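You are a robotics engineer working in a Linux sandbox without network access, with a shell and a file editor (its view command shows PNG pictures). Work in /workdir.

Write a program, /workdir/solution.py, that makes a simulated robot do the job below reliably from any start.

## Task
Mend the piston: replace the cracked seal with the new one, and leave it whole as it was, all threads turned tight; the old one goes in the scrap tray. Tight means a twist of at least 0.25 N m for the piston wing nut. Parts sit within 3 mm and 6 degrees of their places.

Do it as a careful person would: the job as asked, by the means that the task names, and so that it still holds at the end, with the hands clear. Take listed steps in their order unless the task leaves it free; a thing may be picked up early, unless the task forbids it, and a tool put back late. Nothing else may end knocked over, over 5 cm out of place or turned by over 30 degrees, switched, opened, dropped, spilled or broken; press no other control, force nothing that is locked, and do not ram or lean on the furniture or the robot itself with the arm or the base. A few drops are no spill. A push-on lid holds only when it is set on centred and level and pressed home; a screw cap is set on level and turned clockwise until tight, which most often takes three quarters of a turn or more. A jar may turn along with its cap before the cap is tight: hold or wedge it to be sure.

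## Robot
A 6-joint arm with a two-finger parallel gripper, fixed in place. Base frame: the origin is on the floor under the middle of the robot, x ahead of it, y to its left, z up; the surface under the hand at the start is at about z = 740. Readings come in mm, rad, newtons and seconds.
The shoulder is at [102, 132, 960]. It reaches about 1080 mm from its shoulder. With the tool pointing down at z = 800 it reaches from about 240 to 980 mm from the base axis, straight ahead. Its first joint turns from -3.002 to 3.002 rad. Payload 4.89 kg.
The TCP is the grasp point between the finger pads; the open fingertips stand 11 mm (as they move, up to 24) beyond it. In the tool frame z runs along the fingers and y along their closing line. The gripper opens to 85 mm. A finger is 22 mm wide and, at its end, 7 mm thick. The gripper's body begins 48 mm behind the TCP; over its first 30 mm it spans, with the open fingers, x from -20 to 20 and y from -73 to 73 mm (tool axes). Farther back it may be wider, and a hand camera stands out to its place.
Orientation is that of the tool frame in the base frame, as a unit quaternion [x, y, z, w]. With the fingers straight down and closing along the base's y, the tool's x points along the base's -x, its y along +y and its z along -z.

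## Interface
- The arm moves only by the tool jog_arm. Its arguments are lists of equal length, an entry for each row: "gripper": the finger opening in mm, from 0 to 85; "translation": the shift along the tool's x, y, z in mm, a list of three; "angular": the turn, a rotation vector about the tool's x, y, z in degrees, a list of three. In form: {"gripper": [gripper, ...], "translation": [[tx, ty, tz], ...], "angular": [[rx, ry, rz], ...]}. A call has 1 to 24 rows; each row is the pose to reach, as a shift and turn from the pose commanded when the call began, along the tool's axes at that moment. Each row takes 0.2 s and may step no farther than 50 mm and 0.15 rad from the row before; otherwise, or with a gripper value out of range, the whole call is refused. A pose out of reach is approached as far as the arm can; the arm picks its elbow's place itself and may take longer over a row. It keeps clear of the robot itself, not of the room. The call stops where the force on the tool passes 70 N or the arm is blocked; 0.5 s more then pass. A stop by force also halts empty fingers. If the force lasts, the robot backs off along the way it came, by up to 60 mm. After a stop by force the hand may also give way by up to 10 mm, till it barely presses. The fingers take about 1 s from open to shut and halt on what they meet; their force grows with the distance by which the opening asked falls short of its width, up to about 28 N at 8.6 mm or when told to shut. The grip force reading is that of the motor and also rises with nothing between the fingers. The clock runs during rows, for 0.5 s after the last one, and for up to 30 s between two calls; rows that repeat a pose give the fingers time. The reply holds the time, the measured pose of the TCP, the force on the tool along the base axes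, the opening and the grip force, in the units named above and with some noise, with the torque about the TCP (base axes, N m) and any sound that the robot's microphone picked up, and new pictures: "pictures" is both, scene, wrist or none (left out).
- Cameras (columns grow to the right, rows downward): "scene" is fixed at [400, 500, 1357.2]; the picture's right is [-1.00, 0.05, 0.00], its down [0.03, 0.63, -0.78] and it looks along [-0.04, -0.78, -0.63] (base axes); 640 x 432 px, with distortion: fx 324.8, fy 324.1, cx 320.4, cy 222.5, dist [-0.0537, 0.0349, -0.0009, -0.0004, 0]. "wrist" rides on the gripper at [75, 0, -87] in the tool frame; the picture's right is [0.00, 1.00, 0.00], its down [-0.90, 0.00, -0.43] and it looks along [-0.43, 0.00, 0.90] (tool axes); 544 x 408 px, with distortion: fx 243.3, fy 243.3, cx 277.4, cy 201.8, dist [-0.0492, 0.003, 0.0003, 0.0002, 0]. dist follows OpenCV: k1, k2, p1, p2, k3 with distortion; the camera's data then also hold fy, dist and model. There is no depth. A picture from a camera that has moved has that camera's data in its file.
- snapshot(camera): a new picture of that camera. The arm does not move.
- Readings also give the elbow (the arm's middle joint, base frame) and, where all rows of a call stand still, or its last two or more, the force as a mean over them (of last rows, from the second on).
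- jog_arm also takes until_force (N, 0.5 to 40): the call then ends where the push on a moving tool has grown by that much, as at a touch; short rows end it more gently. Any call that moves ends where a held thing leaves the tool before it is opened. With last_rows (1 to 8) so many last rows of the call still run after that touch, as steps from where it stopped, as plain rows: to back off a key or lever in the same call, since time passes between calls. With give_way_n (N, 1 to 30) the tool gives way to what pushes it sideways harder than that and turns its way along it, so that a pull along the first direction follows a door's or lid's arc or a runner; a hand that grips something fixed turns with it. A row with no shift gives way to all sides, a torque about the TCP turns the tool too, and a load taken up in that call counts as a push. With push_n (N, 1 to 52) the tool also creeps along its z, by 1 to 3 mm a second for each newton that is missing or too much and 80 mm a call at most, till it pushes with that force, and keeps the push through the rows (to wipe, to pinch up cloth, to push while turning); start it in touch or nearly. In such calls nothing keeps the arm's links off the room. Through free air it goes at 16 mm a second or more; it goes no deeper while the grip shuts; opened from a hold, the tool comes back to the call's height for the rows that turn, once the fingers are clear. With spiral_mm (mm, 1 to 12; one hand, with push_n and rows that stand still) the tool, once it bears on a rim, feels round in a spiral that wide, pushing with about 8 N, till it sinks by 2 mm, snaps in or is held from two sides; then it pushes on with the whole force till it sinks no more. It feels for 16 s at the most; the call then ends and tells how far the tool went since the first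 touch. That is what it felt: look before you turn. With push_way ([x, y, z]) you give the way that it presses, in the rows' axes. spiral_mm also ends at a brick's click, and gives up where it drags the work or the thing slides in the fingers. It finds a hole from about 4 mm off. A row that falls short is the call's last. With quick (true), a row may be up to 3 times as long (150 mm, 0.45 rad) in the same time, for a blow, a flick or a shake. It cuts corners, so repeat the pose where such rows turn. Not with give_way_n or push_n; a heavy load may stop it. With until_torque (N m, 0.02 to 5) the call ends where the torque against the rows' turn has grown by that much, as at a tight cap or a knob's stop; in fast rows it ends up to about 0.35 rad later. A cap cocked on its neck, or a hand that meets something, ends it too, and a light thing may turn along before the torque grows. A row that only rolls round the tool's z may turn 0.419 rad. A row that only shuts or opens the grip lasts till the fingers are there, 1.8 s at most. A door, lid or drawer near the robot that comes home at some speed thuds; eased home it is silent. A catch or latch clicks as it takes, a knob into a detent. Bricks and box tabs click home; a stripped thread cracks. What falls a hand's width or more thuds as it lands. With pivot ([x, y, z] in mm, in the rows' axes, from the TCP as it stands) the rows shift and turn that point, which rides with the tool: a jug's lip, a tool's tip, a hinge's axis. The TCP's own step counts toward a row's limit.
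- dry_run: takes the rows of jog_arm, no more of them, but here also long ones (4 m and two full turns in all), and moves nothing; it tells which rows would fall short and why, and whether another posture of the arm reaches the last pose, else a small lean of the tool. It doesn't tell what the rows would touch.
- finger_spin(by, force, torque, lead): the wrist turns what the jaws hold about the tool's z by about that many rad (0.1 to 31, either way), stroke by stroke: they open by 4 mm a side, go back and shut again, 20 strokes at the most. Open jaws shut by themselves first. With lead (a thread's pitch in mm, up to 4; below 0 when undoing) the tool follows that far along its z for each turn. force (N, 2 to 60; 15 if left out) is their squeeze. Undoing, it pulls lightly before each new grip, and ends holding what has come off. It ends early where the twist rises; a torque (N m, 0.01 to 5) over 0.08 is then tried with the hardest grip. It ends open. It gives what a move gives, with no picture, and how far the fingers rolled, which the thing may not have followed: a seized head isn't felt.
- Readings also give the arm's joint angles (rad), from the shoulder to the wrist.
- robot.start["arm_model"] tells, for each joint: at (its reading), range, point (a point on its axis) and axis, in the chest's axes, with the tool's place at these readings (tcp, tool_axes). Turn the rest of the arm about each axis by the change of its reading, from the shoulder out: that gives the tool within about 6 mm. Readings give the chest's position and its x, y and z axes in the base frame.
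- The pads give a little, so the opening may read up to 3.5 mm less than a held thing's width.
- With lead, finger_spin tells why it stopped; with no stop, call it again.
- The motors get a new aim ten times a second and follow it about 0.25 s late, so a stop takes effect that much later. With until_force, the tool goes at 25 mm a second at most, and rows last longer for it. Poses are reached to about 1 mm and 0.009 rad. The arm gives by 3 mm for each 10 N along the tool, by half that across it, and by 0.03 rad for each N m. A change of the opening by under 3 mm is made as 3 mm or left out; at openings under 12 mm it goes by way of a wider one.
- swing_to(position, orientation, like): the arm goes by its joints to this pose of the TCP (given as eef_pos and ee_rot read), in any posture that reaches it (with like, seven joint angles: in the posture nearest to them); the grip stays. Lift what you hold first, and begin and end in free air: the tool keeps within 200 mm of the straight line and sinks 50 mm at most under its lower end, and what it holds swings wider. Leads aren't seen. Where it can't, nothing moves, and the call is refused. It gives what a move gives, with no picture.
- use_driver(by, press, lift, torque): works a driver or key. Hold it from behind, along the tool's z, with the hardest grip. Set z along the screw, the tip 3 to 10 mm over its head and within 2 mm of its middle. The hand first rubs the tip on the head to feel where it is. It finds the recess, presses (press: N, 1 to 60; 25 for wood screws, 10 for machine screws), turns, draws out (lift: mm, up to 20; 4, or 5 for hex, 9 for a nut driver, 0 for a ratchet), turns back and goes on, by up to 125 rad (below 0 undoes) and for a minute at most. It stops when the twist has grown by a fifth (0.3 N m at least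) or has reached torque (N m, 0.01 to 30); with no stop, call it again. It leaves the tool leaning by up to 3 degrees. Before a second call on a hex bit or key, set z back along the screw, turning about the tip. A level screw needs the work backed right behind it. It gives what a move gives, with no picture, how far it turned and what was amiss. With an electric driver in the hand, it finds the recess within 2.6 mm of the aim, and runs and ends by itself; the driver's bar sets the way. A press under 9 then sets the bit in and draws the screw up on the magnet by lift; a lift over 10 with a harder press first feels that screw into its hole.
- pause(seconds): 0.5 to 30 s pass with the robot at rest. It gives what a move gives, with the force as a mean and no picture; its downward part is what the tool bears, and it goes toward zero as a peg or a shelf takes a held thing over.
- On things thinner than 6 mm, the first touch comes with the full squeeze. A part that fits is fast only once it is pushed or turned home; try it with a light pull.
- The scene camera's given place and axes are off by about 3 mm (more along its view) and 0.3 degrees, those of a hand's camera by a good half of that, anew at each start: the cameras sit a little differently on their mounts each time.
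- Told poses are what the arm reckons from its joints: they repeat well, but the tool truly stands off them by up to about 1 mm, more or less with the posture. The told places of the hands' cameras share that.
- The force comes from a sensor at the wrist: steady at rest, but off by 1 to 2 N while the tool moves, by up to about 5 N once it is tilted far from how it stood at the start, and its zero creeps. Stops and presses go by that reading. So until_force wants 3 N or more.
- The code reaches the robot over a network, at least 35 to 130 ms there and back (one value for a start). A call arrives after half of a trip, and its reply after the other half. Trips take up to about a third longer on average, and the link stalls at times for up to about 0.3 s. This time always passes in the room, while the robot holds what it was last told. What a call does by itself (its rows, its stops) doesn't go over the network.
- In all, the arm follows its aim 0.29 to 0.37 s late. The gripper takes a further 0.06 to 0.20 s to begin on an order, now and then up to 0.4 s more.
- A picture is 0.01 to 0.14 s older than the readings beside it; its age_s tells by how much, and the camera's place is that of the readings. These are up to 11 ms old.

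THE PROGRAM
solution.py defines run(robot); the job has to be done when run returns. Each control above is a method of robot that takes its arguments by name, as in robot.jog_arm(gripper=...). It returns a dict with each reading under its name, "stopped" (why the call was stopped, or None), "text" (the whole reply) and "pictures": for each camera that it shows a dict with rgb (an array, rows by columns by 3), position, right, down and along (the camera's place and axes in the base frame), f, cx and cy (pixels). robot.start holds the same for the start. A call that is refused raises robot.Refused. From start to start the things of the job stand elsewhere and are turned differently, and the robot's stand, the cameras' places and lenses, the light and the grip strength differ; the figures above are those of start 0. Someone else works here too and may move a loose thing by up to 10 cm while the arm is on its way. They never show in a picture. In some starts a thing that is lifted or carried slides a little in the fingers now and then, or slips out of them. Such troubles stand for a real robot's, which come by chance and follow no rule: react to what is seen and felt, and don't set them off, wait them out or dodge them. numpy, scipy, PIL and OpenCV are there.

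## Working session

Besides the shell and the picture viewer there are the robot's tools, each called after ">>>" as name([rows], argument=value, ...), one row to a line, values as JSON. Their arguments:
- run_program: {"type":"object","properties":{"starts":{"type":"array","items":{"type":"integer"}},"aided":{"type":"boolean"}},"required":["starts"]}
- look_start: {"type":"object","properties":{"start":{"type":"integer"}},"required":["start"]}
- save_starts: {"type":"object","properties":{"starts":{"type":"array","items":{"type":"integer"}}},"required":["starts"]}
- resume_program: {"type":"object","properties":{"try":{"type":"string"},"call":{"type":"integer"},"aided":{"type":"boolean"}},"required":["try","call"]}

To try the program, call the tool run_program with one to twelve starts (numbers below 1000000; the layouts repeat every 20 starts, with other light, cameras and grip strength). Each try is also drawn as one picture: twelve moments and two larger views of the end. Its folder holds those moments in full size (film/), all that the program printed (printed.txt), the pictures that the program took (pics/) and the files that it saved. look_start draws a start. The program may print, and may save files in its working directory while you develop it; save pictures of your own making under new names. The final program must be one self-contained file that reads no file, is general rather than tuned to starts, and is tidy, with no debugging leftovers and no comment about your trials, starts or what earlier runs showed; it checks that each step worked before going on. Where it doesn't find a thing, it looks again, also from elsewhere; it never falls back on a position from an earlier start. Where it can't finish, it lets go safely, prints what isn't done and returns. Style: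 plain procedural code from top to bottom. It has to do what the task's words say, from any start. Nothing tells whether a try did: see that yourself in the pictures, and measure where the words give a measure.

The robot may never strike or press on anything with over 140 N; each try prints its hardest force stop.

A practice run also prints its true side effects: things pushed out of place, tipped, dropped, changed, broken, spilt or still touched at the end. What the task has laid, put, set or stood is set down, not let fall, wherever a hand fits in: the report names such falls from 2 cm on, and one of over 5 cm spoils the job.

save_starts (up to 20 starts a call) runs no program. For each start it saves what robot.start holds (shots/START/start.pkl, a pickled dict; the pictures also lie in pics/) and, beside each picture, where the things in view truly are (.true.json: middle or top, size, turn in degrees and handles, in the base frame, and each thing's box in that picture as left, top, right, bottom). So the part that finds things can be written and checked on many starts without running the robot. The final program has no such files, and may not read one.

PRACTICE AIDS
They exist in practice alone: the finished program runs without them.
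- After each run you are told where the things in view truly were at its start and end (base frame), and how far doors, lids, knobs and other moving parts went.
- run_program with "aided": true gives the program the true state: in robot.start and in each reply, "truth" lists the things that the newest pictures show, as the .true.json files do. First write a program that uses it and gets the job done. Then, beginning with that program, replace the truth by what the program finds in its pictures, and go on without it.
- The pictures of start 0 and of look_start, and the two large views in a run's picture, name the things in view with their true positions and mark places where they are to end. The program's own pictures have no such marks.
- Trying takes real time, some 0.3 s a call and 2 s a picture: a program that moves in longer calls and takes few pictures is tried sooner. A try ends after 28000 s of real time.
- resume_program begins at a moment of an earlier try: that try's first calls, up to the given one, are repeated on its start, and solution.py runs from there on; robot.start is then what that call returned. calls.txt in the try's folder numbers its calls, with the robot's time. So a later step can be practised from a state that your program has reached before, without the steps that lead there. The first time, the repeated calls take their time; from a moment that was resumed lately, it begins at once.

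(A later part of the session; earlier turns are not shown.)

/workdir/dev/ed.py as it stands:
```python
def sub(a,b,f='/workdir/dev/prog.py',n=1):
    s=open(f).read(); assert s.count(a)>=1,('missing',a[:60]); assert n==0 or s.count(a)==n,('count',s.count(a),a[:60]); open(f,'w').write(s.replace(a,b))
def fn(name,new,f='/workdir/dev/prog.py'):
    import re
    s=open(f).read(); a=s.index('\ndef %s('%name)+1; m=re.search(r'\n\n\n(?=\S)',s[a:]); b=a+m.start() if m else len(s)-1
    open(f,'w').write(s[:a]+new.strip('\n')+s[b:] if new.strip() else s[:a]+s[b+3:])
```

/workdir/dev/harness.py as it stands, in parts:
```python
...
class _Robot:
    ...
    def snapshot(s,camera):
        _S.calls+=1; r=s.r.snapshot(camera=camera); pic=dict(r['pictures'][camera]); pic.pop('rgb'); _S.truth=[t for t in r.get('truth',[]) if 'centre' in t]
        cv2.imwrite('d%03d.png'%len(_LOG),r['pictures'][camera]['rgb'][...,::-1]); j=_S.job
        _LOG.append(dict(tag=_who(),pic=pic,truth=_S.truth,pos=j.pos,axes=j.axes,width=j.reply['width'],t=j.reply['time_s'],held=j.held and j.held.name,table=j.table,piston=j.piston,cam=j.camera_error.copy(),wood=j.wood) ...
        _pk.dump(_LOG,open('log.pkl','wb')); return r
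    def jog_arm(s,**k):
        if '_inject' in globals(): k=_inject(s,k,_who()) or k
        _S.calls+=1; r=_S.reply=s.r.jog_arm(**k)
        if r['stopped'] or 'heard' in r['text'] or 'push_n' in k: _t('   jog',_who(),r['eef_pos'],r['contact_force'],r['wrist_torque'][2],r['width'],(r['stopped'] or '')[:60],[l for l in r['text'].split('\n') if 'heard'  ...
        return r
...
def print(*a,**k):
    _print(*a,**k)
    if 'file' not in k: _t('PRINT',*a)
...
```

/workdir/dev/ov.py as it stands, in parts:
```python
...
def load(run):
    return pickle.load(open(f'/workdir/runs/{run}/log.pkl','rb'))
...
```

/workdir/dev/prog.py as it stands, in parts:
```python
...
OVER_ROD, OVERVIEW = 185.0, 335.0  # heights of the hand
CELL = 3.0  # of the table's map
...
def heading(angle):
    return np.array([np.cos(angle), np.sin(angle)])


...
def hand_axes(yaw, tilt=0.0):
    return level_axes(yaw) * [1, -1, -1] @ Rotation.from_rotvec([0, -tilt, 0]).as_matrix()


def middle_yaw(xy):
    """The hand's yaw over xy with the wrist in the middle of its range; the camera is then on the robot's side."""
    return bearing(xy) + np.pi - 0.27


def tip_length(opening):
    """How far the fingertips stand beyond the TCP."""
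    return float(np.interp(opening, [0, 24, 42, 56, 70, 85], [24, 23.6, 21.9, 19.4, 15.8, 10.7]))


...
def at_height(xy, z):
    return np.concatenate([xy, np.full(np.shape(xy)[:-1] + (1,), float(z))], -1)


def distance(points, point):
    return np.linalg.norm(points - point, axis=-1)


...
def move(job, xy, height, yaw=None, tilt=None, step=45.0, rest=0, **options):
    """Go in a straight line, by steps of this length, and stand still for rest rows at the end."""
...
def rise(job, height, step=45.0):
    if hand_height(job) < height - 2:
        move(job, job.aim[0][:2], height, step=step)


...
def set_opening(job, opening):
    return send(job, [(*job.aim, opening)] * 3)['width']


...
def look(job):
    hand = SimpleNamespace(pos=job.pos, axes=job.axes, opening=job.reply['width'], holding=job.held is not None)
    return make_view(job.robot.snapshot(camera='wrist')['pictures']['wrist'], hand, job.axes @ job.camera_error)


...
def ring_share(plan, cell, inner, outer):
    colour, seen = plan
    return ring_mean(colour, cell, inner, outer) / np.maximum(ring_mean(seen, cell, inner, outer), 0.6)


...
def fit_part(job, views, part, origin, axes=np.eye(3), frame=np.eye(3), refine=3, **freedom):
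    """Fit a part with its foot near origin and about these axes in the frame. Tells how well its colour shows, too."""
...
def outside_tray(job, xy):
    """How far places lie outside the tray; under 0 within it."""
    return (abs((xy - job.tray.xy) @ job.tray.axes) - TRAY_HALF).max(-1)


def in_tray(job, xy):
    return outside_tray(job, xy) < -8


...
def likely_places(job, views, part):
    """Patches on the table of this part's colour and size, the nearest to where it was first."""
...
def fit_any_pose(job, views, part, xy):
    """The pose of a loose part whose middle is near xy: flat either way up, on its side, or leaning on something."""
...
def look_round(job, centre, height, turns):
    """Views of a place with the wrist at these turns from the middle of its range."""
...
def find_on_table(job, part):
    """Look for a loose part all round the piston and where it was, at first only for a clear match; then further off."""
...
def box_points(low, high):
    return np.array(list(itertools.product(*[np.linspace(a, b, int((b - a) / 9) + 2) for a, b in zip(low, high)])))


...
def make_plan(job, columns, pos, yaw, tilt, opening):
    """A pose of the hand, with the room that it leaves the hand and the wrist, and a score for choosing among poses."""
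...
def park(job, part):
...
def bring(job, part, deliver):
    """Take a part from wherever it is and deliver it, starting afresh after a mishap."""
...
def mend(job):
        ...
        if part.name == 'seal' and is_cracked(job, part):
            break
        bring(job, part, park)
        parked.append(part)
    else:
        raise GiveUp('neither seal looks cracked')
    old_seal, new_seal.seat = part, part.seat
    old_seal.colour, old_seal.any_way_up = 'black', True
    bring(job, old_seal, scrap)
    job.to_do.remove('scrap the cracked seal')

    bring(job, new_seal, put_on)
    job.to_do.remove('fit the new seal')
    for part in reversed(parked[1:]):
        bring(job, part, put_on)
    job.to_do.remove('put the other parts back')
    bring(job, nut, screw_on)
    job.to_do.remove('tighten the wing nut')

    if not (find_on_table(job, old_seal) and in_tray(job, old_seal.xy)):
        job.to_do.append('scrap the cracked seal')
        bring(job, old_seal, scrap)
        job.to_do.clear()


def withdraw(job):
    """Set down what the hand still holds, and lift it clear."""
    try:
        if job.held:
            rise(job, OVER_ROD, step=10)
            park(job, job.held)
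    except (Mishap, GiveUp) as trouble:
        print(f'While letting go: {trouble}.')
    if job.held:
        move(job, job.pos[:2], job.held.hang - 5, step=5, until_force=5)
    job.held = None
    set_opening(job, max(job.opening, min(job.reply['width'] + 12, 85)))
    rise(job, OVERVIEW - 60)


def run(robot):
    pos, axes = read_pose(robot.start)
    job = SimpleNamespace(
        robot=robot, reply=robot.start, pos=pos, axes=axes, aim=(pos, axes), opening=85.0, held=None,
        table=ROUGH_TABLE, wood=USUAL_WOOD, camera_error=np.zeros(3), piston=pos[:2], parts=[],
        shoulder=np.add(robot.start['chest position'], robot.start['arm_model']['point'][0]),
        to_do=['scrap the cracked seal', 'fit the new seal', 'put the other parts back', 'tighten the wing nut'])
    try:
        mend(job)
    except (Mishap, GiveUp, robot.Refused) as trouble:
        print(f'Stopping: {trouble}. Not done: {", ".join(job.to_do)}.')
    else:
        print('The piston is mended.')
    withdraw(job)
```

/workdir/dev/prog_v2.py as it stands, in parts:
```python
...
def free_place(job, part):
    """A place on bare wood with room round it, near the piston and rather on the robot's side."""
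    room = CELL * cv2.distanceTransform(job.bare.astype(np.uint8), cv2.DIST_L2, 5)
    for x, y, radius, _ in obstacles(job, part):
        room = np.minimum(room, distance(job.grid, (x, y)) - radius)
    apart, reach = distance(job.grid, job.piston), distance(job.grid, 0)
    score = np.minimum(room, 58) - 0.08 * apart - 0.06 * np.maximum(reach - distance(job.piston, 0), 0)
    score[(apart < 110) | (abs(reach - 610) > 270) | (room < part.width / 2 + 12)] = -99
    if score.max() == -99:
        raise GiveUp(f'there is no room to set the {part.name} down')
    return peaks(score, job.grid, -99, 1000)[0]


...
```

```bash
cd /workdir; ls runs | tail -30; d=$(ls -d runs/025*start10*); echo $d; ls $d | head -80; cat $d/printed.txt; cat dev/harness.py; cat dev/build.sh; cat dev/jobsum.sh
```

```text
019_start6
019_start7
019_start8
019_start9
020_start10
020_start14
020_start3
020_start8
021_start1
021_start5
022_start1
022_start6
023_start10
023_start14
023_start18
023_start3
024_start10
024_start13
025_start10
025_start11
025_start13
025_start14
025_start15
025_start16
025_start18
025_start19
025_start40
025_start41
025_start42
025_start43
runs/025_start10
calls.txt
d000.png
d001.png
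d002.png
d003.png
d004.png
d005.png
d006.png
d007.png
d008.png
d009.png
d010.png
d011.png
d012.png
d013.png
d014.png
d015.png
d016.png
d017.png
d018.png
d019.png
d020.png
d021.png
d022.png
d023.png
d024.png
d025.png
d026.png
d027.png
d028.png
d029.png
d030.png
d031.png
d032.png
d033.png
d034.png
d035.png
d036.png
d037.png
d038.png
d039.png
d040.png
d041.png
d042.png
film
film.png
log.pkl
pics
printed.txt
solution.py
trace.txt
The piston is mended.
calls 341 pics 43 t 690.2


# ================= dev harness =================
import pickle as _pk, inspect as _in, time as _tm
_LOG=[]; _TR=open('trace.txt','w'); _S=SimpleNamespace(job=None,truth=[],reply=None)
def _r(v):
    if isinstance(v,SimpleNamespace): return {k:_r(x) for k,x in vars(v).items() if k not in('axes','rings','rgb','light','tones','turn')}
    if isinstance(v,np.ndarray): return v.round(2).tolist() if v.size<7 else '..'
    if isinstance(v,(float,np.floating)): return round(float(v),2)
    if isinstance(v,(list,tuple)): return [_r(x) for x in v[:5]]
    if isinstance(v,np.bool_): return bool(v)
    return v
def _t(*a):
    print('%6.1f c%d p%d'%(_S.reply['time_s'],_S.calls,len(_LOG)-1),*a,file=_TR,flush=True)
def _who():
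    return '<'.join(f.function for f in _in.stack()[2:] if f.function in globals() and f.function[0]!='_' and f.function not in('send','move','look','run','mend','bring','travel'))
class _Robot:
    def __init__(s,r): s.r=r; s.start=r.start; s.Refused=r.Refused; _S.reply=r.start; _S.calls=0
    def snapshot(s,camera):
        _S.calls+=1; r=s.r.snapshot(camera=camera); pic=dict(r['pictures'][camera]); pic.pop('rgb'); _S.truth=[t for t in r.get('truth',[]) if 'centre' in t]
        cv2.imwrite('d%03d.png'%len(_LOG),r['pictures'][camera]['rgb'][...,::-1]); j=_S.job
        _LOG.append(dict(tag=_who(),pic=pic,truth=_S.truth,pos=j.pos,axes=j.axes,width=j.reply['width'],t=j.reply['time_s'],held=j.held and j.held.name,table=j.table,piston=j.piston,cam=j.camera_error.copy(),wood=j.wood))
        _pk.dump(_LOG,open('log.pkl','wb')); return r
    def jog_arm(s,**k):
        if '_inject' in globals(): k=_inject(s,k,_who()) or k
        _S.calls+=1; r=_S.reply=s.r.jog_arm(**k)
        if r['stopped'] or 'heard' in r['text'] or 'push_n' in k: _t('   jog',_who(),r['eef_pos'],r['contact_force'],r['wrist_torque'][2],r['width'],(r['stopped'] or '')[:60],[l for l in r['text'].split('\n') if 'heard' in l or 'went since' in l])
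        return r
def _trace(name,show):
    f=globals()[name]
    def _g(*a,**k):
        out=f(*a,**k); _t(name,*show(out,*a,**k)); return out
    globals()[name]=_g
_N={'wing nut':'piston wing nut','follower':'brass follower','spacer':'piston spacer','seal':'seal'}
def _err(fit,part):
    c=[t for t in _S.truth if t['name'].endswith(_N[part.name])]
    if not c: return None
    mid=fit.place+fit.axes[:,2]*part.height/2; t=min(c,key=lambda t:distance(mid,t['centre']))
    return _r(mid-t['centre']),t['tilt']
_fp=fit_part
def fit_part(job,views,part,*a,**k):
    o=_fp(job,views,part,*a,**k)
    if k.get('refine',3)==3: _t('fit_part',_who().split('<')[:2],part.name,_r(o),'ERR',_err(o,part))
    return o
def _anyshow(o,job,views,part,xy):
    _LOG[-1].setdefault('fits',[]).append((part.name,part.colour,xy,o)); _pk.dump(_LOG,open('log.pkl','wb'))
    return part.name,_r(xy),'q',_r(o.quality),'m',_r(o.merit),'lean',round(np.degrees(np.arccos(o.axes[2,2]))),'ERR',_err(o,part)
_trace('fit_any_pose',_anyshow)
_trace('fit_piston',lambda o,*a:(_r(o),))
_trace('measure_height',lambda o,job,*a:(_r(job.piston),_r(job.table),_r(job.camera_error)))
_ls=least_squares
def least_squares(*a,**k):
    r=_ls(*a,**k); _t('calib',_r(r.x),'miss',_r(abs(r.fun).max())); return r
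_trace('feel_top',lambda o,job,h,*a:(_r(o),_r(h)))
_trace('on_thread',lambda o,job,*a:(o,job.reply['contact_force'],job.reply['width']))
_trace('find_tray',lambda o,job,*a:(o,o and _r(job.tray),[t['centre'] for t in _S.truth if 'tray' in t['name']]))
_trace('likely_places',lambda o,job,v,part:(part.name,_r(o)))
_trace('grip_plan',lambda o,job,part,*a,**k:(part.name,o and 'w%.0f yaw %.1f tilt %.2f level %.2f room %.1f h %.1f'%(o.grip.width,o.yaw,o.tilt,o.level_tilt,o.room,o.height)))
_trace('note_hold',lambda o,job,part,*a:(part.name,job.reply['width'],'hang',_r(part.hang),'level',_r(part.level_tilt),bool(part.ready)))
_trace('set_opening',lambda o,job,*a:(_r(a[0]),o,job.reply['contact_force']))
_trace('bring',lambda o,job,part,d:(part.name,d.__name__,'DONE'))
_mend=mend
def mend(job):
    _S.job=job; _mend(job)
_print=print
def print(*a,**k):
    _print(*a,**k)
    if 'file' not in k: _t('PRINT',*a)
_run=run
def run(robot):
    _run(_Robot(robot)); _print('calls',_S.calls,'pics',len(_LOG),'t',_S.reply['time_s'])
#!/bin/sh
cd /workdir; cat dev/prog.py dev/harness.py $1 > solution.py; python3 -c "import ast;ast.parse(open('solution.py').read())"
#!/bin/bash
# usage: jobsum.sh run   prints what each try printed
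for d in runs/$1*; do echo "== ${d#runs/}: $(sed 's/Trying again: //' $d/printed.txt | tr '\n' ' ' | cut -c1-${2:-400})"; done
```

```bash
cd /workdir; d=runs/025_start10; grep -n -i "tray\|scrap" $d/trace.txt | cut -c1-330; echo; awk '/find_tray/{c++} c==2' $d/trace.txt | head -14 | cut -c1-330
```

```text
12:  43.9 c28 p10 find_tray True {'xy': [739.84, -163.94]} [[737.0, -166.0, 753.0]]
60: 315.2 c159 p24 find_tray True {'xy': [739.96, -163.82]} [[737.0, -166.0, 753.0]]
61: 330.1 c163 p24    jog set_down<scrap [741.1, -164.5, 766.7] [0.9, -0.2, 0.2] 0.0 55.6 stopped in row 8: the force on the tool changed by as much a []
64: 332.8 c166 p25 bring seal scrap DONE
124: 666.2 c331 p39 find_tray True {'xy': [737.93, -151.39]} [[735.0, -153.0, 753.0]]

 315.2 c159 p24 find_tray True {'xy': [739.96, -163.82]} [[737.0, -166.0, 753.0]]
 330.1 c163 p24    jog set_down<scrap [741.1, -164.5, 766.7] [0.9, -0.2, 0.2] 0.0 55.6 stopped in row 8: the force on the tool changed by as much a []
 331.6 c164 p24 set_opening 64.0 64.4 [0.7, -0.3, -0.8]
 332.8 c166 p25 fit_part ['see_on_table', 'set_down'] seal {'place': [750.47, -173.1, 744.96], 'quality': 0.33, 'x': 10.5, 'y': -9.27, 'colour': 1.0, 'found': True} ERR ([-2.54, -0.09, 0.96], 0)
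 332.8 c166 p25 bring seal scrap DONE
 332.8 c166 p25 grip_plan seal w56 yaw 2.8 tilt 0.00 level 0.00 room 19.3 h 20.9
 334.4 c167 p25 set_opening 68.0 68.4 [0.6, -0.2, -1.0]
 343.0 c171 p26 fit_part ['see_on_table', 'pick_up'] seal {'place': [566.52, -40.76, 740.9], 'quality': 0.5, 'x': 0.36, 'y': 0.26, 'colour': 1.0, 'found': True} ERR ([1.52, 0.24, 0.9], 0)
 347.6 c173 p26 set_opening 42.0 55.3 [0.8, 0.2, -0.1]
 347.6 c173 p26 note_hold seal 55.3 hang 20.8 level 0.0 True
 351.6 c177 p27 fit_part ['hold_over_rod', 'put_on'] seal {'place': [672.32, -49.89, 905.5], 'quality': 0.43, 'x': 0.92, 'y': -0.15, 'ry': -0.02, 'colour': 0.98, 'found': True} ERR ([0.47, 0.05, 1.5], 0)
 362.4 c182 p27 set_opening 70 70.0 [0.9, 0.5, -0.2]
 366.5 c185 p27 set_opening 18 18.0 [0.9, -0.2, -1.0]
 370.8 c187 p27    jog feel_top<put_on [650.7, -99.8, 853.6] [1.0, 0.1, 0.7] 0.0 18.0 stopped in row 13: the force on the tool changed by as much  []
```

```bash
cd /workdir; d=runs/025_start10; python3 - <<'E'
import pickle,numpy as np,cv2
from types import SimpleNamespace
L=pickle.load(open('runs/025_start10/log.pkl','rb'))
for i in range(22,43):
    print(i,L[i]['tag'][:40],np.round(L[i]['pos'],1),[(t['name'][:12],t['centre'],t.get('turn')) for t in L[i]['truth'] if 'tray' in t['name'] or 'crack' in t['name']])
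ims=[cv2.imread('runs/025_start10/d%03d.png'%i) for i in (24,25)]
cv2.imwrite('a.png',np.hstack(ims))
E
sed -n 158,170p $d/calls.txt | cut -c1-400
```

```text
22 see_on_table<set_down<park [723.  -16.6 814.6] [('cracked seal', [650.0, -100.0, 822.0], None), ('scrap tray', [737.0, -166.0, 753.0], None)]
23 is_cracked [ 650.6 -100.6  925.6] [('cracked seal', [650.0, -100.0, 822.0], None), ('scrap tray', [737.0, -166.0, 753.0], None)]
24 scrap [ 698.1 -107.6  956.5] [('cracked seal', [698.0, -108.0, 941.0], None), ('scrap tray', [737.0, -166.0, 753.0], None)]
25 see_on_table<set_down<scrap [ 740.8 -164.2  816.3] [('cracked seal', [753.0, -173.0, 751.0], None), ('scrap tray', [735.0, -153.0, 753.0], None)]
26 see_on_table<pick_up [566.2 -40.2 806.9] [('cracked seal', [753.0, -173.0, 751.0], None), ('scrap tray', [735.0, -153.0, 753.0], None)]
27 hold_over_rod<put_on [673.1 -50.4 926.3] [('cracked seal', [753.0, -173.0, 751.0], None), ('scrap tray', [735.0, -153.0, 753.0], None)]
28 see_on_table<pick_up [723.3 -16.7 808.8] [('cracked seal', [753.0, -173.0, 751.0], None), ('scrap tray', [735.0, -153.0, 753.0], None)]
29 hold_over_rod<put_on [673.3 -49.7 925.6] [('cracked seal', [753.0, -173.0, 751.0], None), ('scrap tray', [735.0, -153.0, 753.0], None)]
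30 see_on_table<pick_up [639.2  10.8 807.1] [('cracked seal', [753.0, -173.0, 751.0], None), ('scrap tray', [735.0, -153.0, 753.0], None)]
31 hold_over_rod<put_on [673.1 -50.  925.4] [('cracked seal', [753.0, -173.0, 751.0], None), ('scrap tray', [735.0, -153.0, 753.0], None)]
32 see_on_table<pick_up [ 545.1 -132.8  809.7] [('cracked seal', [753.0, -173.0, 751.0], None), ('scrap tray', [735.0, -153.0, 753.0], None)]
33 hold_over_rod<put_on [ 628.  -150.6  925.8] [('cracked seal', [753.0, -173.0, 751.0], None), ('scrap tray', [735.0, -153.0, 753.0], None)]
34 see_on_table<pick_up [ 603.9 -198.3  810.6] [('cracked seal', [753.0, -173.0, 751.0], None), ('scrap tray', [735.0, -153.0, 753.0], None)]
35 hold_over_rod<start_thread<screw_on [ 596.4 -102.2  925.5] [('cracked seal', [753.0, -173.0, 751.0], None), ('scrap tray', [735.0, -153.0, 753.0], None)]
36 find_on_rod<screw_on [ 682.7 -114.4  941. ] [('cracked seal', [753.0, -173.0, 751.0], None), ('scrap tray', [735.0, -153.0, 753.0], None)]
37 look_round<survey<find_on_table [ 651.3 -100.5 1075.6] [('cracked seal', [753.0, -173.0, 751.0], None), ('scrap tray', [735.0, -153.0, 753.0], None)]
38 look_round<survey<find_on_table [ 651.4 -100.6 1075.8] [('cracked seal', [753.0, -173.0, 751.0], None), ('scrap tray', [735.0, -153.0, 753.0], None)]
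39 look_round<survey<find_on_table [ 651.6 -100.1 1075.9] [('cracked seal', [753.0, -173.0, 751.0], None), ('scrap tray', [735.0, -153.0, 753.0], None)]
40 look_round<locate<find_on_table [ 752.8 -172.5  925.5] [('cracked seal', [753.0, -173.0, 751.0], None), ('scrap tray', [735.0, -153.0, 753.0], None)]
41 look_round<locate<find_on_table [ 752.7 -172.1  926. ] [('cracked seal', [753.0, -173.0, 751.0], None), ('scrap tray', [735.0, -153.0, 753.0], None)]
42 look_round<locate<find_on_table [ 752.8 -171.9  925.7] [('cracked seal', [753.0, -173.0, 751.0], None), ('scrap tray', [735.0, -153.0, 753.0], None)]
158 315.2 s jog_arm
159 315.3 s snapshot
160 320.3 s jog_arm
161 326.1 s jog_arm
162 327.8 s jog_arm
163 330.1 s jog_arm
164 331.6 s jog_arm
165 332.8 s jog_arm
166 332.8 s snapshot
167 334.4 s jog_arm
168 335.7 s jog_arm
169 337.4 s jog_arm
170 343.0 s jog_arm
```

View /workdir/a.png

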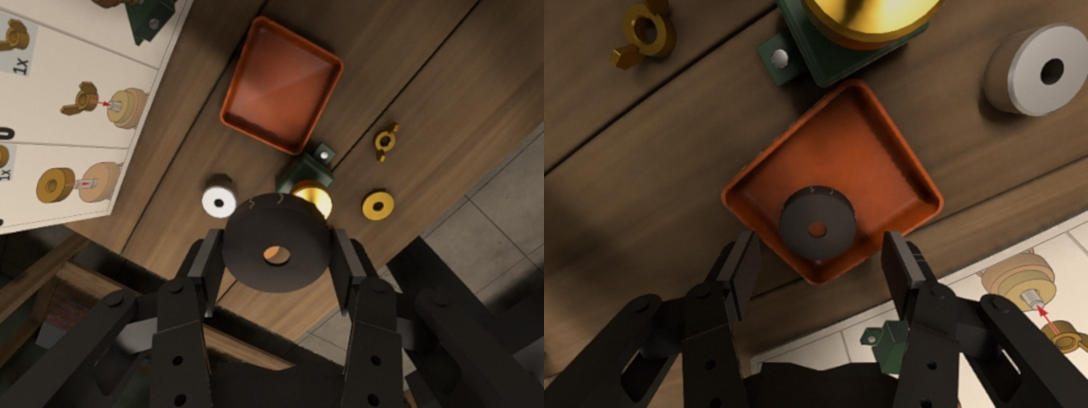

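```bash
cd /workdir; cat > solution.py <<'E'
import numpy as np, cv2
def show(robot,tag):
    r=robot.snapshot(camera='wrist')
    cv2.imwrite('z_%s.png'%tag,r['pictures']['wrist']['rgb'][...,::-1])
    print(tag,[(t['name'][:12],t['centre'],t.get('tilt'),t.get('turn_deg',t.get('yaw'))) for t in r.get('truth',[]) if 'tray' in t['name'] or 'crack' in t['name']])
def run(robot):
    print(robot.start['eef_pos'],robot.start['width'])
    show(robot,'a')
    rows=[[0,0,2.0*i] for i in range(1,12)]
    r=robot.jog_arm(gripper=[42]*11,translation=rows,angular=[[0,0,0]]*11,until_force=4,pictures='none'); print(r['eef_pos'],r['contact_force'],r['width'],r['stopped'])
    show(robot,'b')
    r=robot.jog_arm(gripper=[64]*3,translation=[[0,0,0]]*3,angular=[[0,0,0]]*3,pictures='none'); print(r['eef_pos'],r['contact_force'],r['width'],r['stopped'])
    show(robot,'c')
    r=robot.jog_arm(gripper=[64]*2,translation=[[0,0,-25],[0,0,-50]],angular=[[0,0,0]]*2,pictures='none'); print(r['eef_pos'],r['contact_force'],r['width'],r['stopped'])
    show(robot,'d')
E
```

```text
(no output)
```

>>> resume_program(try="025_start10", call=162, aided=true)

```text
start 10: the program ran to its end; ended at 333 s after 7 calls; force stops 0; side effects: none; picture: runs/026_start10/film.png
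truly, at the start (base frame, mm): seal middle [565.0, -41.0, 747.0], turned 113.0 degrees; piston spacer middle [650.0, -100.0, 841.0], turned -90.0 degrees; seal middle [650.0, -100.0, 850.0], turned -90.0 degrees; brass follower middle [650.0, -100.0, 862.0], turned -90.0 degrees; piston wing nut middle [650.0, -100.0, 878.0], turned -90.0 degrees; cracked seal middle [650.0, -100.0, 822.0], turned -90.0 degrees; scrap top [737.0, -166.0, 744.0], turned -78.0 degrees; scrap tray middle [737.0, -166.0, 753.0], turned -78.0 degrees
truly, at the end (base frame, mm): seal middle [565.0, -41.0, 747.0], turned 113.0 degrees; piston spacer middle [722.0, -16.0, 752.0], turned -71.0 degrees; seal middle [638.0, 11.0, 747.0], turned -92.0 degrees; brass follower middle [545.0, -132.0, 745.0], turned -95.0 degrees; piston wing nut middle [603.0, -199.0, 751.0], turned -69.0 degrees; cracked seal middle [739.0, -164.0, 751.0], turned -94.0 degrees; scrap top [737.0, -166.0, 744.0], turned -78.0 degrees; scrap tray middle [737.0, -166.0, 753.0], turned -78.0 degrees; pump piston leaflet middle [948.0, -100.0, 873.0], turned -86.0 degrees; lettered back board middle [675.0, -542.0, 794.0], turned 0.0 degrees; sloping side board middle [675.0, -580.0, 785.0], turned 0.0 degrees; board holder middle [675.0, -580.0, 754.0], turned 0.0 degrees; post knob middle [520.0, -545.0, 753.0], turned -90.0 degrees
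[740.9, -164.4, 776.8] 55.6
a [('cracked seal', [740.0, -164.0, 761.0], 3, -94.0), ('scrap tray', [737.0, -166.0, 753.0], 0, -78.0)]
[740.9, -164.3, 766.7] [1.1, 0.0, 0.2] 55.6 stopped in row 8: the force on the tool changed by as much as was asked; the commanded pose now lies on the row's line, as far along as the tool got
b [('cracked seal', [739.0, -164.0, 751.0], 0, -94.0), ('scrap tray', [737.0, -166.0, 753.0], 0, -78.0)]
[740.9, -164.3, 766.7] [1.0, 0.0, -0.1] 64.4 None
c [('cracked seal', [739.0, -164.0, 751.0], 0, -94.0), ('scrap tray', [737.0, -166.0, 753.0], 0, -78.0)]
[740.6, -164.2, 816.5] [1.1, -0.6, -1.0] 64.4 None
d [('cracked seal', [739.0, -164.0, 751.0], 0, -94.0), ('scrap tray', [737.0, -166.0, 753.0], 0, -78.0)]
```

```bash
cd /workdir; cat > solution.py <<'E'
import numpy as np, cv2
def show(robot,tag):
    r=robot.snapshot(camera='wrist')
    cv2.imwrite('z_%s.png'%tag,r['pictures']['wrist']['rgb'][...,::-1])
    print(tag,[(t['name'][:12],t['centre'],t.get('tilt'),t.get('turn_deg',t.get('yaw'))) for t in r.get('truth',[]) if 'tray' in t['name'] or 'crack' in t['name']])
def run(robot):
    print(robot.start['text'])
    show(robot,'a')
    r=robot.jog_arm(gripper=[64]*2,translation=[[0,0,-25],[0,0,-50]],angular=[[0,0,0]]*2,pictures='none'); print(r['eef_pos'],r['contact_force'],r['width'],r['stopped'])
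    show(robot,'d')
E
```

```text
(no output)
```

>>> resume_program(try="025_start10", call=164, aided=true)

```text
start 10: the program ran to its end; ended at 333 s after 3 calls; force stops 0; side effects: none; picture: runs/027_start10/film.png
truly, at the start (base frame, mm): seal middle [565.0, -41.0, 747.0], turned 113.0 degrees; piston spacer middle [650.0, -100.0, 841.0], turned -90.0 degrees; seal middle [650.0, -100.0, 850.0], turned -90.0 degrees; brass follower middle [650.0, -100.0, 862.0], turned -90.0 degrees; piston wing nut middle [650.0, -100.0, 878.0], turned -90.0 degrees; cracked seal middle [650.0, -100.0, 822.0], turned -90.0 degrees; scrap top [737.0, -166.0, 744.0], turned -78.0 degrees; scrap tray middle [737.0, -166.0, 753.0], turned -78.0 degrees
truly, at the end (base frame, mm): seal middle [565.0, -41.0, 747.0], turned 113.0 degrees; piston spacer middle [722.0, -16.0, 752.0], turned -71.0 degrees; seal middle [638.0, 11.0, 747.0], turned -92.0 degrees; brass follower middle [545.0, -132.0, 745.0], turned -95.0 degrees; piston wing nut middle [603.0, -199.0, 751.0], turned -69.0 degrees; cracked seal middle [753.0, -173.0, 751.0], turned -110.0 degrees; scrap top [735.0, -153.0, 744.0], turned -78.0 degrees; scrap tray middle [735.0, -153.0, 753.0], turned -78.0 degrees; pump piston leaflet middle [948.0, -100.0, 873.0], turned -86.0 degrees; lettered back board middle [675.0, -542.0, 794.0], turned 0.0 degrees; sloping side board middle [675.0, -580.0, 785.0], turned 0.0 degrees; board holder middle [675.0, -580.0, 754.0], turned 0.0 degrees; post knob middle [520.0, -545.0, 753.0], turned -90.0 degrees
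time_s: 331.6
eef_pos: [740.8, -164.3, 766.5]
ee_rot: [0.241, 0.971, 0.0, 0.0]
contact_force: [0.7, -0.3, -0.8]
mean force: [0.73, -0.17, -0.43]
wrist_torque: [0.11, 0.12, -0.03]
width: 64.4
grasp_force: 0.0
joint angles: [-0.429, 0.761, 0.0, 1.531, 2.292, 1.571, 0.058]
elbow: [329.9, -115.9, 1268.0]
joints allow a turn about the tool's z of: [2.967, -2.967]
chest position: [-0.1, -0.2, 960.1]
chest axes: [[1.0, 0.0, 0.0], [0.0, 1.0, 0.0], [0.0, 0.0, 1.0]]
a [('cracked seal', [753.0, -173.0, 751.0], 0, -110.0), ('scrap tray', [735.0, -152.0, 753.0], 0, -78.0)]
[740.8, -164.1, 816.6] [1.0, -0.2, -1.1] 64.4 None
d [('cracked seal', [753.0, -173.0, 751.0], 0, -110.0), ('scrap tray', [735.0, -153.0, 753.0], 0, -78.0)]
```

```bash
cd /workdir; awk 'length>120{print FILENAME":"NR": "length": "$0}' dev/prog.py; python3 -m pyflakes dev/prog.py 2>&1 | head; python3 - <<'E'
import ast,collections
src=open('/workdir/dev/prog.py').read(); t=ast.parse(src)
names=collections.Counter(n.id for n in ast.walk(t) if isinstance(n,ast.Name) and isinstance(n.ctx,ast.Load))
for n in t.body:
    if isinstance(n,(ast.FunctionDef,ast.ClassDef)) and names[n.name]==0: print('unused fn',n.name)
    if isinstance(n,ast.Assign):
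        for x in ast.walk(n.targets[0]):
            if isinstance(x,ast.Name) and names[x.id]==0: print('unused const',x.id)
for f in t.body:
    if isinstance(f,ast.FunctionDef):
        st={n.id for n in ast.walk(f) if isinstance(n,ast.Name) and isinstance(n.ctx,ast.Store)}|{a.arg for a in f.args.args}
        ld={n.id for n in ast.walk(f) if isinstance(n,ast.Name) and isinstance(n.ctx,ast.Load)}
        if st-ld-{'_'}: print(f.name,st-ld-{'_'})
at_st={n.attr for n in ast.walk(t) if isinstance(n,ast.Attribute) and isinstance(n.ctx,ast.Store)}
at_ld={n.attr for n in ast.walk(t) if isinstance(n,ast.Attribute) and isinstance(n.ctx,ast.Load)}
print(at_st-at_ld)
E
cat dev/ed.py
```

```text
dev/prog.py:38: 122: STACK = [('wing nut', 127), ('follower', 117), ('seal', 103), ('spacer', 89), ('seal', 75)]  # with the height of the foot
dev/prog.py:568: 154:     score = job.tabletop * (distance(job.grid, job.piston) > 28) * (ring_share(own, CELL, 0, radius) - 2 * ring_share(own, CELL, radius + 8, radius + 17))
dev/prog.py:617: 122:     fit = fit_part(job, [look(job)], part, part.foot + [0, 0, job.table], part.axes, x=(span, 1.5), y=(span, 1.5), **spin)
dev/prog.py:634: 123:         views = look_round(job, job.piston + shift * heading(middle_yaw(job.piston) + np.pi / 2), OVERVIEW, (0, 1.9, -1.9))
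dev/prog.py:656: 123:     fits = [fit_any_pose(job, views, part, place) for place in likely_places(job, views, part) if distance(place, xy) < 60]
dev/prog.py:667: 121:     """Look for a loose part all round the piston and where it was, at first only for a clear match; then further off."""
dev/prog.py:688: 126:         box_points((-11, inner, 0), (11, inner + 8, tip_length(opening))), box_points((-11, inner, -18), (11, inner + 14, 0)),
dev/prog.py:799: 123:     room = np.minimum(CELL * cv2.distanceTransform(job.bare.astype(np.uint8), cv2.DIST_L2, 5), outside_tray(job, job.grid))
dev/prog.py:886: 124:     plans = [make_plan(job, columns, at_height(part.xy, top - 4) - hand_axes(yaw, tilt)[:, 2] * tip_length(0), yaw, tilt, 0)
python3.13: No module named pyflakes
unused fn run
set()
def sub(a,b,f='/workdir/dev/prog.py',n=1):
    s=open(f).read(); assert s.count(a)>=1,('missing',a[:60]); assert n==0 or s.count(a)==n,('count',s.count(a),a[:60]); open(f,'w').write(s.replace(a,b))
def fn(name,new,f='/workdir/dev/prog.py'):
    import re
    s=open(f).read(); a=s.index('\ndef %s('%name)+1; m=re.search(r'\n\n\n(?=\S)',s[a:]); b=a+m.start() if m else len(s)-1
    open(f,'w').write(s[:a]+new.strip('\n')+s[b:] if new.strip() else s[:a]+s[b+3:])
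```

```bash
cd /workdir; python3 - <<'E'
import sys; sys.path.insert(0,'dev')
from ed import *
sub("""STACK = [('wing nut', 127), ('follower', 117), ('seal', 103), ('spacer', 89), ('seal', 75)]  # with the height of the foot""",
"""STACK = [('wing nut', 127), ('follower', 117), ('seal', 103), ('spacer', 89), ('seal', 75)]  # and the foot's height""")
sub("""    score = job.tabletop * (distance(job.grid, job.piston) > 28) * (ring_share(own, CELL, 0, radius) - 2 * ring_share(own, CELL, radius + 8, radius + 17))
""","""    score = ring_share(own, CELL, 0, radius) - 2 * ring_share(own, CELL, radius + 8, radius + 17)
    score *= job.tabletop & (distance(job.grid, job.piston) > 28)
""")
sub("""    fit = fit_part(job, [look(job)], part, part.foot + [0, 0, job.table], part.axes, x=(span, 1.5), y=(span, 1.5), **spin)
""","""    origin = part.foot + [0, 0, job.table]
    fit = fit_part(job, [look(job)], part, origin, part.axes, x=(span, 1.5), y=(span, 1.5), **spin)
""")
sub("""        views = look_round(job, job.piston + shift * heading(middle_yaw(job.piston) + np.pi / 2), OVERVIEW, (0, 1.9, -1.9))
""","""        centre = job.piston + shift * heading(middle_yaw(job.piston) + np.pi / 2)
        views = look_round(job, centre, OVERVIEW, (0, 1.9, -1.9))
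""")
sub("""    fits = [fit_any_pose(job, views, part, place) for place in likely_places(job, views, part) if distance(place, xy) < 60]
    fit = max(fits, key=lambda fit: fit.merit, default=None)
""","""    places = [place for place in likely_places(job, views, part) if distance(place, xy) < 60]
    fit = max([fit_any_pose(job, views, part, place) for place in places], key=lambda fit: fit.merit, default=None)
""")
sub('''"""Look for a loose part all round the piston and where it was, at first only for a clear match; then further off."""''',
'''"""Look for a loose part round the piston and where it was, at first only for a clear match; then further off."""''')
sub("""        box_points((-11, inner, 0), (11, inner + 8, tip_length(opening))), box_points((-11, inner, -18), (11, inner + 14, 0)),
        box_points((-19, inner, -48), (19, inner + 30, -18)), box_points((-20, 0, -85), (20, 73, -48))])
""","""        box_points((-11, inner, 0), (11, inner + 8, tip_length(opening))),
        box_points((-11, inner, -18), (11, inner + 14, 0)),
        box_points((-19, inner, -48), (19, inner + 30, -18)),
        box_points((-20, 0, -85), (20, 73, -48))])
""")
sub("""    room = np.minimum(CELL * cv2.distanceTransform(job.bare.astype(np.uint8), cv2.DIST_L2, 5), outside_tray(job, job.grid))
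""","""    room = CELL * cv2.distanceTransform(job.bare.astype(np.uint8), cv2.DIST_L2, 5)
    room = np.minimum(room, outside_tray(job, job.grid))
""")
sub("""    plans = [make_plan(job, columns, at_height(part.xy, top - 4) - hand_axes(yaw, tilt)[:, 2] * tip_length(0), yaw, tilt, 0)
""","""    touch = at_height(part.xy, top - 4)
    plans = [make_plan(job, columns, touch - hand_axes(yaw, tilt)[:, 2] * tip_length(0), yaw, tilt, 0)
""")
sub("""    bring(job, old_seal, scrap)
    job.to_do.remove('scrap the cracked seal')

    bring(job, new_seal, put_on)
    job.to_do.remove('fit the new seal')
    for part in reversed(parked[1:]):
        bring(job, part, put_on)
    job.to_do.remove('put the other parts back')
    bring(job, nut, screw_on)
    job.to_do.remove('tighten the wing nut')

    if not (find_on_table(job, old_seal) and in_tray(job, old_seal.xy)):
        job.to_do.append('scrap the cracked seal')
        bring(job, old_seal, scrap)
        job.to_do.clear()
""","""    bring(job, old_seal, scrap)
    job.to_do.remove('scrap the cracked seal')

    bring(job, new_seal, put_on)
    job.to_do.remove('fit the new seal')
    for part in reversed(parked[1:]):
        bring(job, part, put_on)
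    job.to_do.remove('put the other parts back')
    bring(job, nut, screw_on)
    job.to_do.remove('tighten the wing nut')

    if not (find_on_table(job, old_seal) and in_tray(job, old_seal.xy)):
        bring(job, old_seal, scrap)
""")
sub("""        to_do=['scrap the cracked seal', 'fit the new seal', 'put the other parts back', 'tighten the wing nut'])
""","""        to_do=['scrap the cracked seal', 'fit the new seal', 'put the other parts back', 'tighten the wing nut',
               'make sure that the cracked seal lies in the tray'])
""")
fn('withdraw','''
def withdraw(job):
    """Set down what the hand still holds, and lift it clear."""
    try:
        if job.held:
            rise(job, OVER_ROD, step=10)
            park(job, job.held)
    except (Mishap, GiveUp, job.robot.Refused) as trouble:
        print(f'While letting go: {trouble}.')
    part, job.held = job.held, None
    if part:
        move(job, job.pos[:2], part.hang - 5, step=5, until_force=5)
    set_opening(job, max(job.opening, min(job.reply['width'] + 12, 85)))
    rise(job, OVERVIEW - 60)
''')
E
awk 'length>120{print FILENAME":"NR": "length": "$0}' dev/prog.py; python3 -c "import ast;ast.parse(open('dev/prog.py').read())"; tail -62 dev/prog.py; cp dev/prog.py dev/prog_v4.py; cp dev/prog.py solution.py
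```

```text
    nut, new_seal = stack[0], make_part('seal', 0, 'lost', job.piston)
    job.parts = stack + [new_seal]
    measure_height(job, nut)
    job.first_wings = bearing(nut.axes[:, 0])
    if not find_on_table(job, new_seal):
        raise GiveUp('the new seal was not found')

    parked = []
    for part in stack:
        if part.name == 'seal' and is_cracked(job, part):
            break
        bring(job, part, park)
        parked.append(part)
    else:
        raise GiveUp('neither seal looks cracked')
    old_seal, new_seal.seat = part, part.seat
    old_seal.colour, old_seal.any_way_up = 'black', True
    bring(job, old_seal, scrap)
    job.to_do.remove('scrap the cracked seal')

    bring(job, new_seal, put_on)
    job.to_do.remove('fit the new seal')
    for part in reversed(parked[1:]):
        bring(job, part, put_on)
    job.to_do.remove('put the other parts back')
    bring(job, nut, screw_on)
    job.to_do.remove('tighten the wing nut')

    if not (find_on_table(job, old_seal) and in_tray(job, old_seal.xy)):
        bring(job, old_seal, scrap)


def withdraw(job):
    """Set down what the hand still holds, and lift it clear."""
    try:
        if job.held:
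            rise(job, OVER_ROD, step=10)
            park(job, job.held)
    except (Mishap, GiveUp, job.robot.Refused) as trouble:
        print(f'While letting go: {trouble}.')
    part, job.held = job.held, None
    if part:
        move(job, job.pos[:2], part.hang - 5, step=5, until_force=5)
    set_opening(job, max(job.opening, min(job.reply['width'] + 12, 85)))
    rise(job, OVERVIEW - 60)


def run(robot):
    pos, axes = read_pose(robot.start)
    job = SimpleNamespace(
        robot=robot, reply=robot.start, pos=pos, axes=axes, aim=(pos, axes), opening=85.0, held=None,
        table=ROUGH_TABLE, wood=USUAL_WOOD, camera_error=np.zeros(3), piston=pos[:2], parts=[],
        shoulder=np.add(robot.start['chest position'], robot.start['arm_model']['point'][0]),
        to_do=['scrap the cracked seal', 'fit the new seal', 'put the other parts back', 'tighten the wing nut',
               'make sure that the cracked seal lies in the tray'])
    try:
        mend(job)
    except (Mishap, GiveUp, robot.Refused) as trouble:
        print(f'Stopping: {trouble}. Not done: {", ".join(job.to_do)}.')
    else:
        print('The piston is mended.')
    withdraw(job)
```

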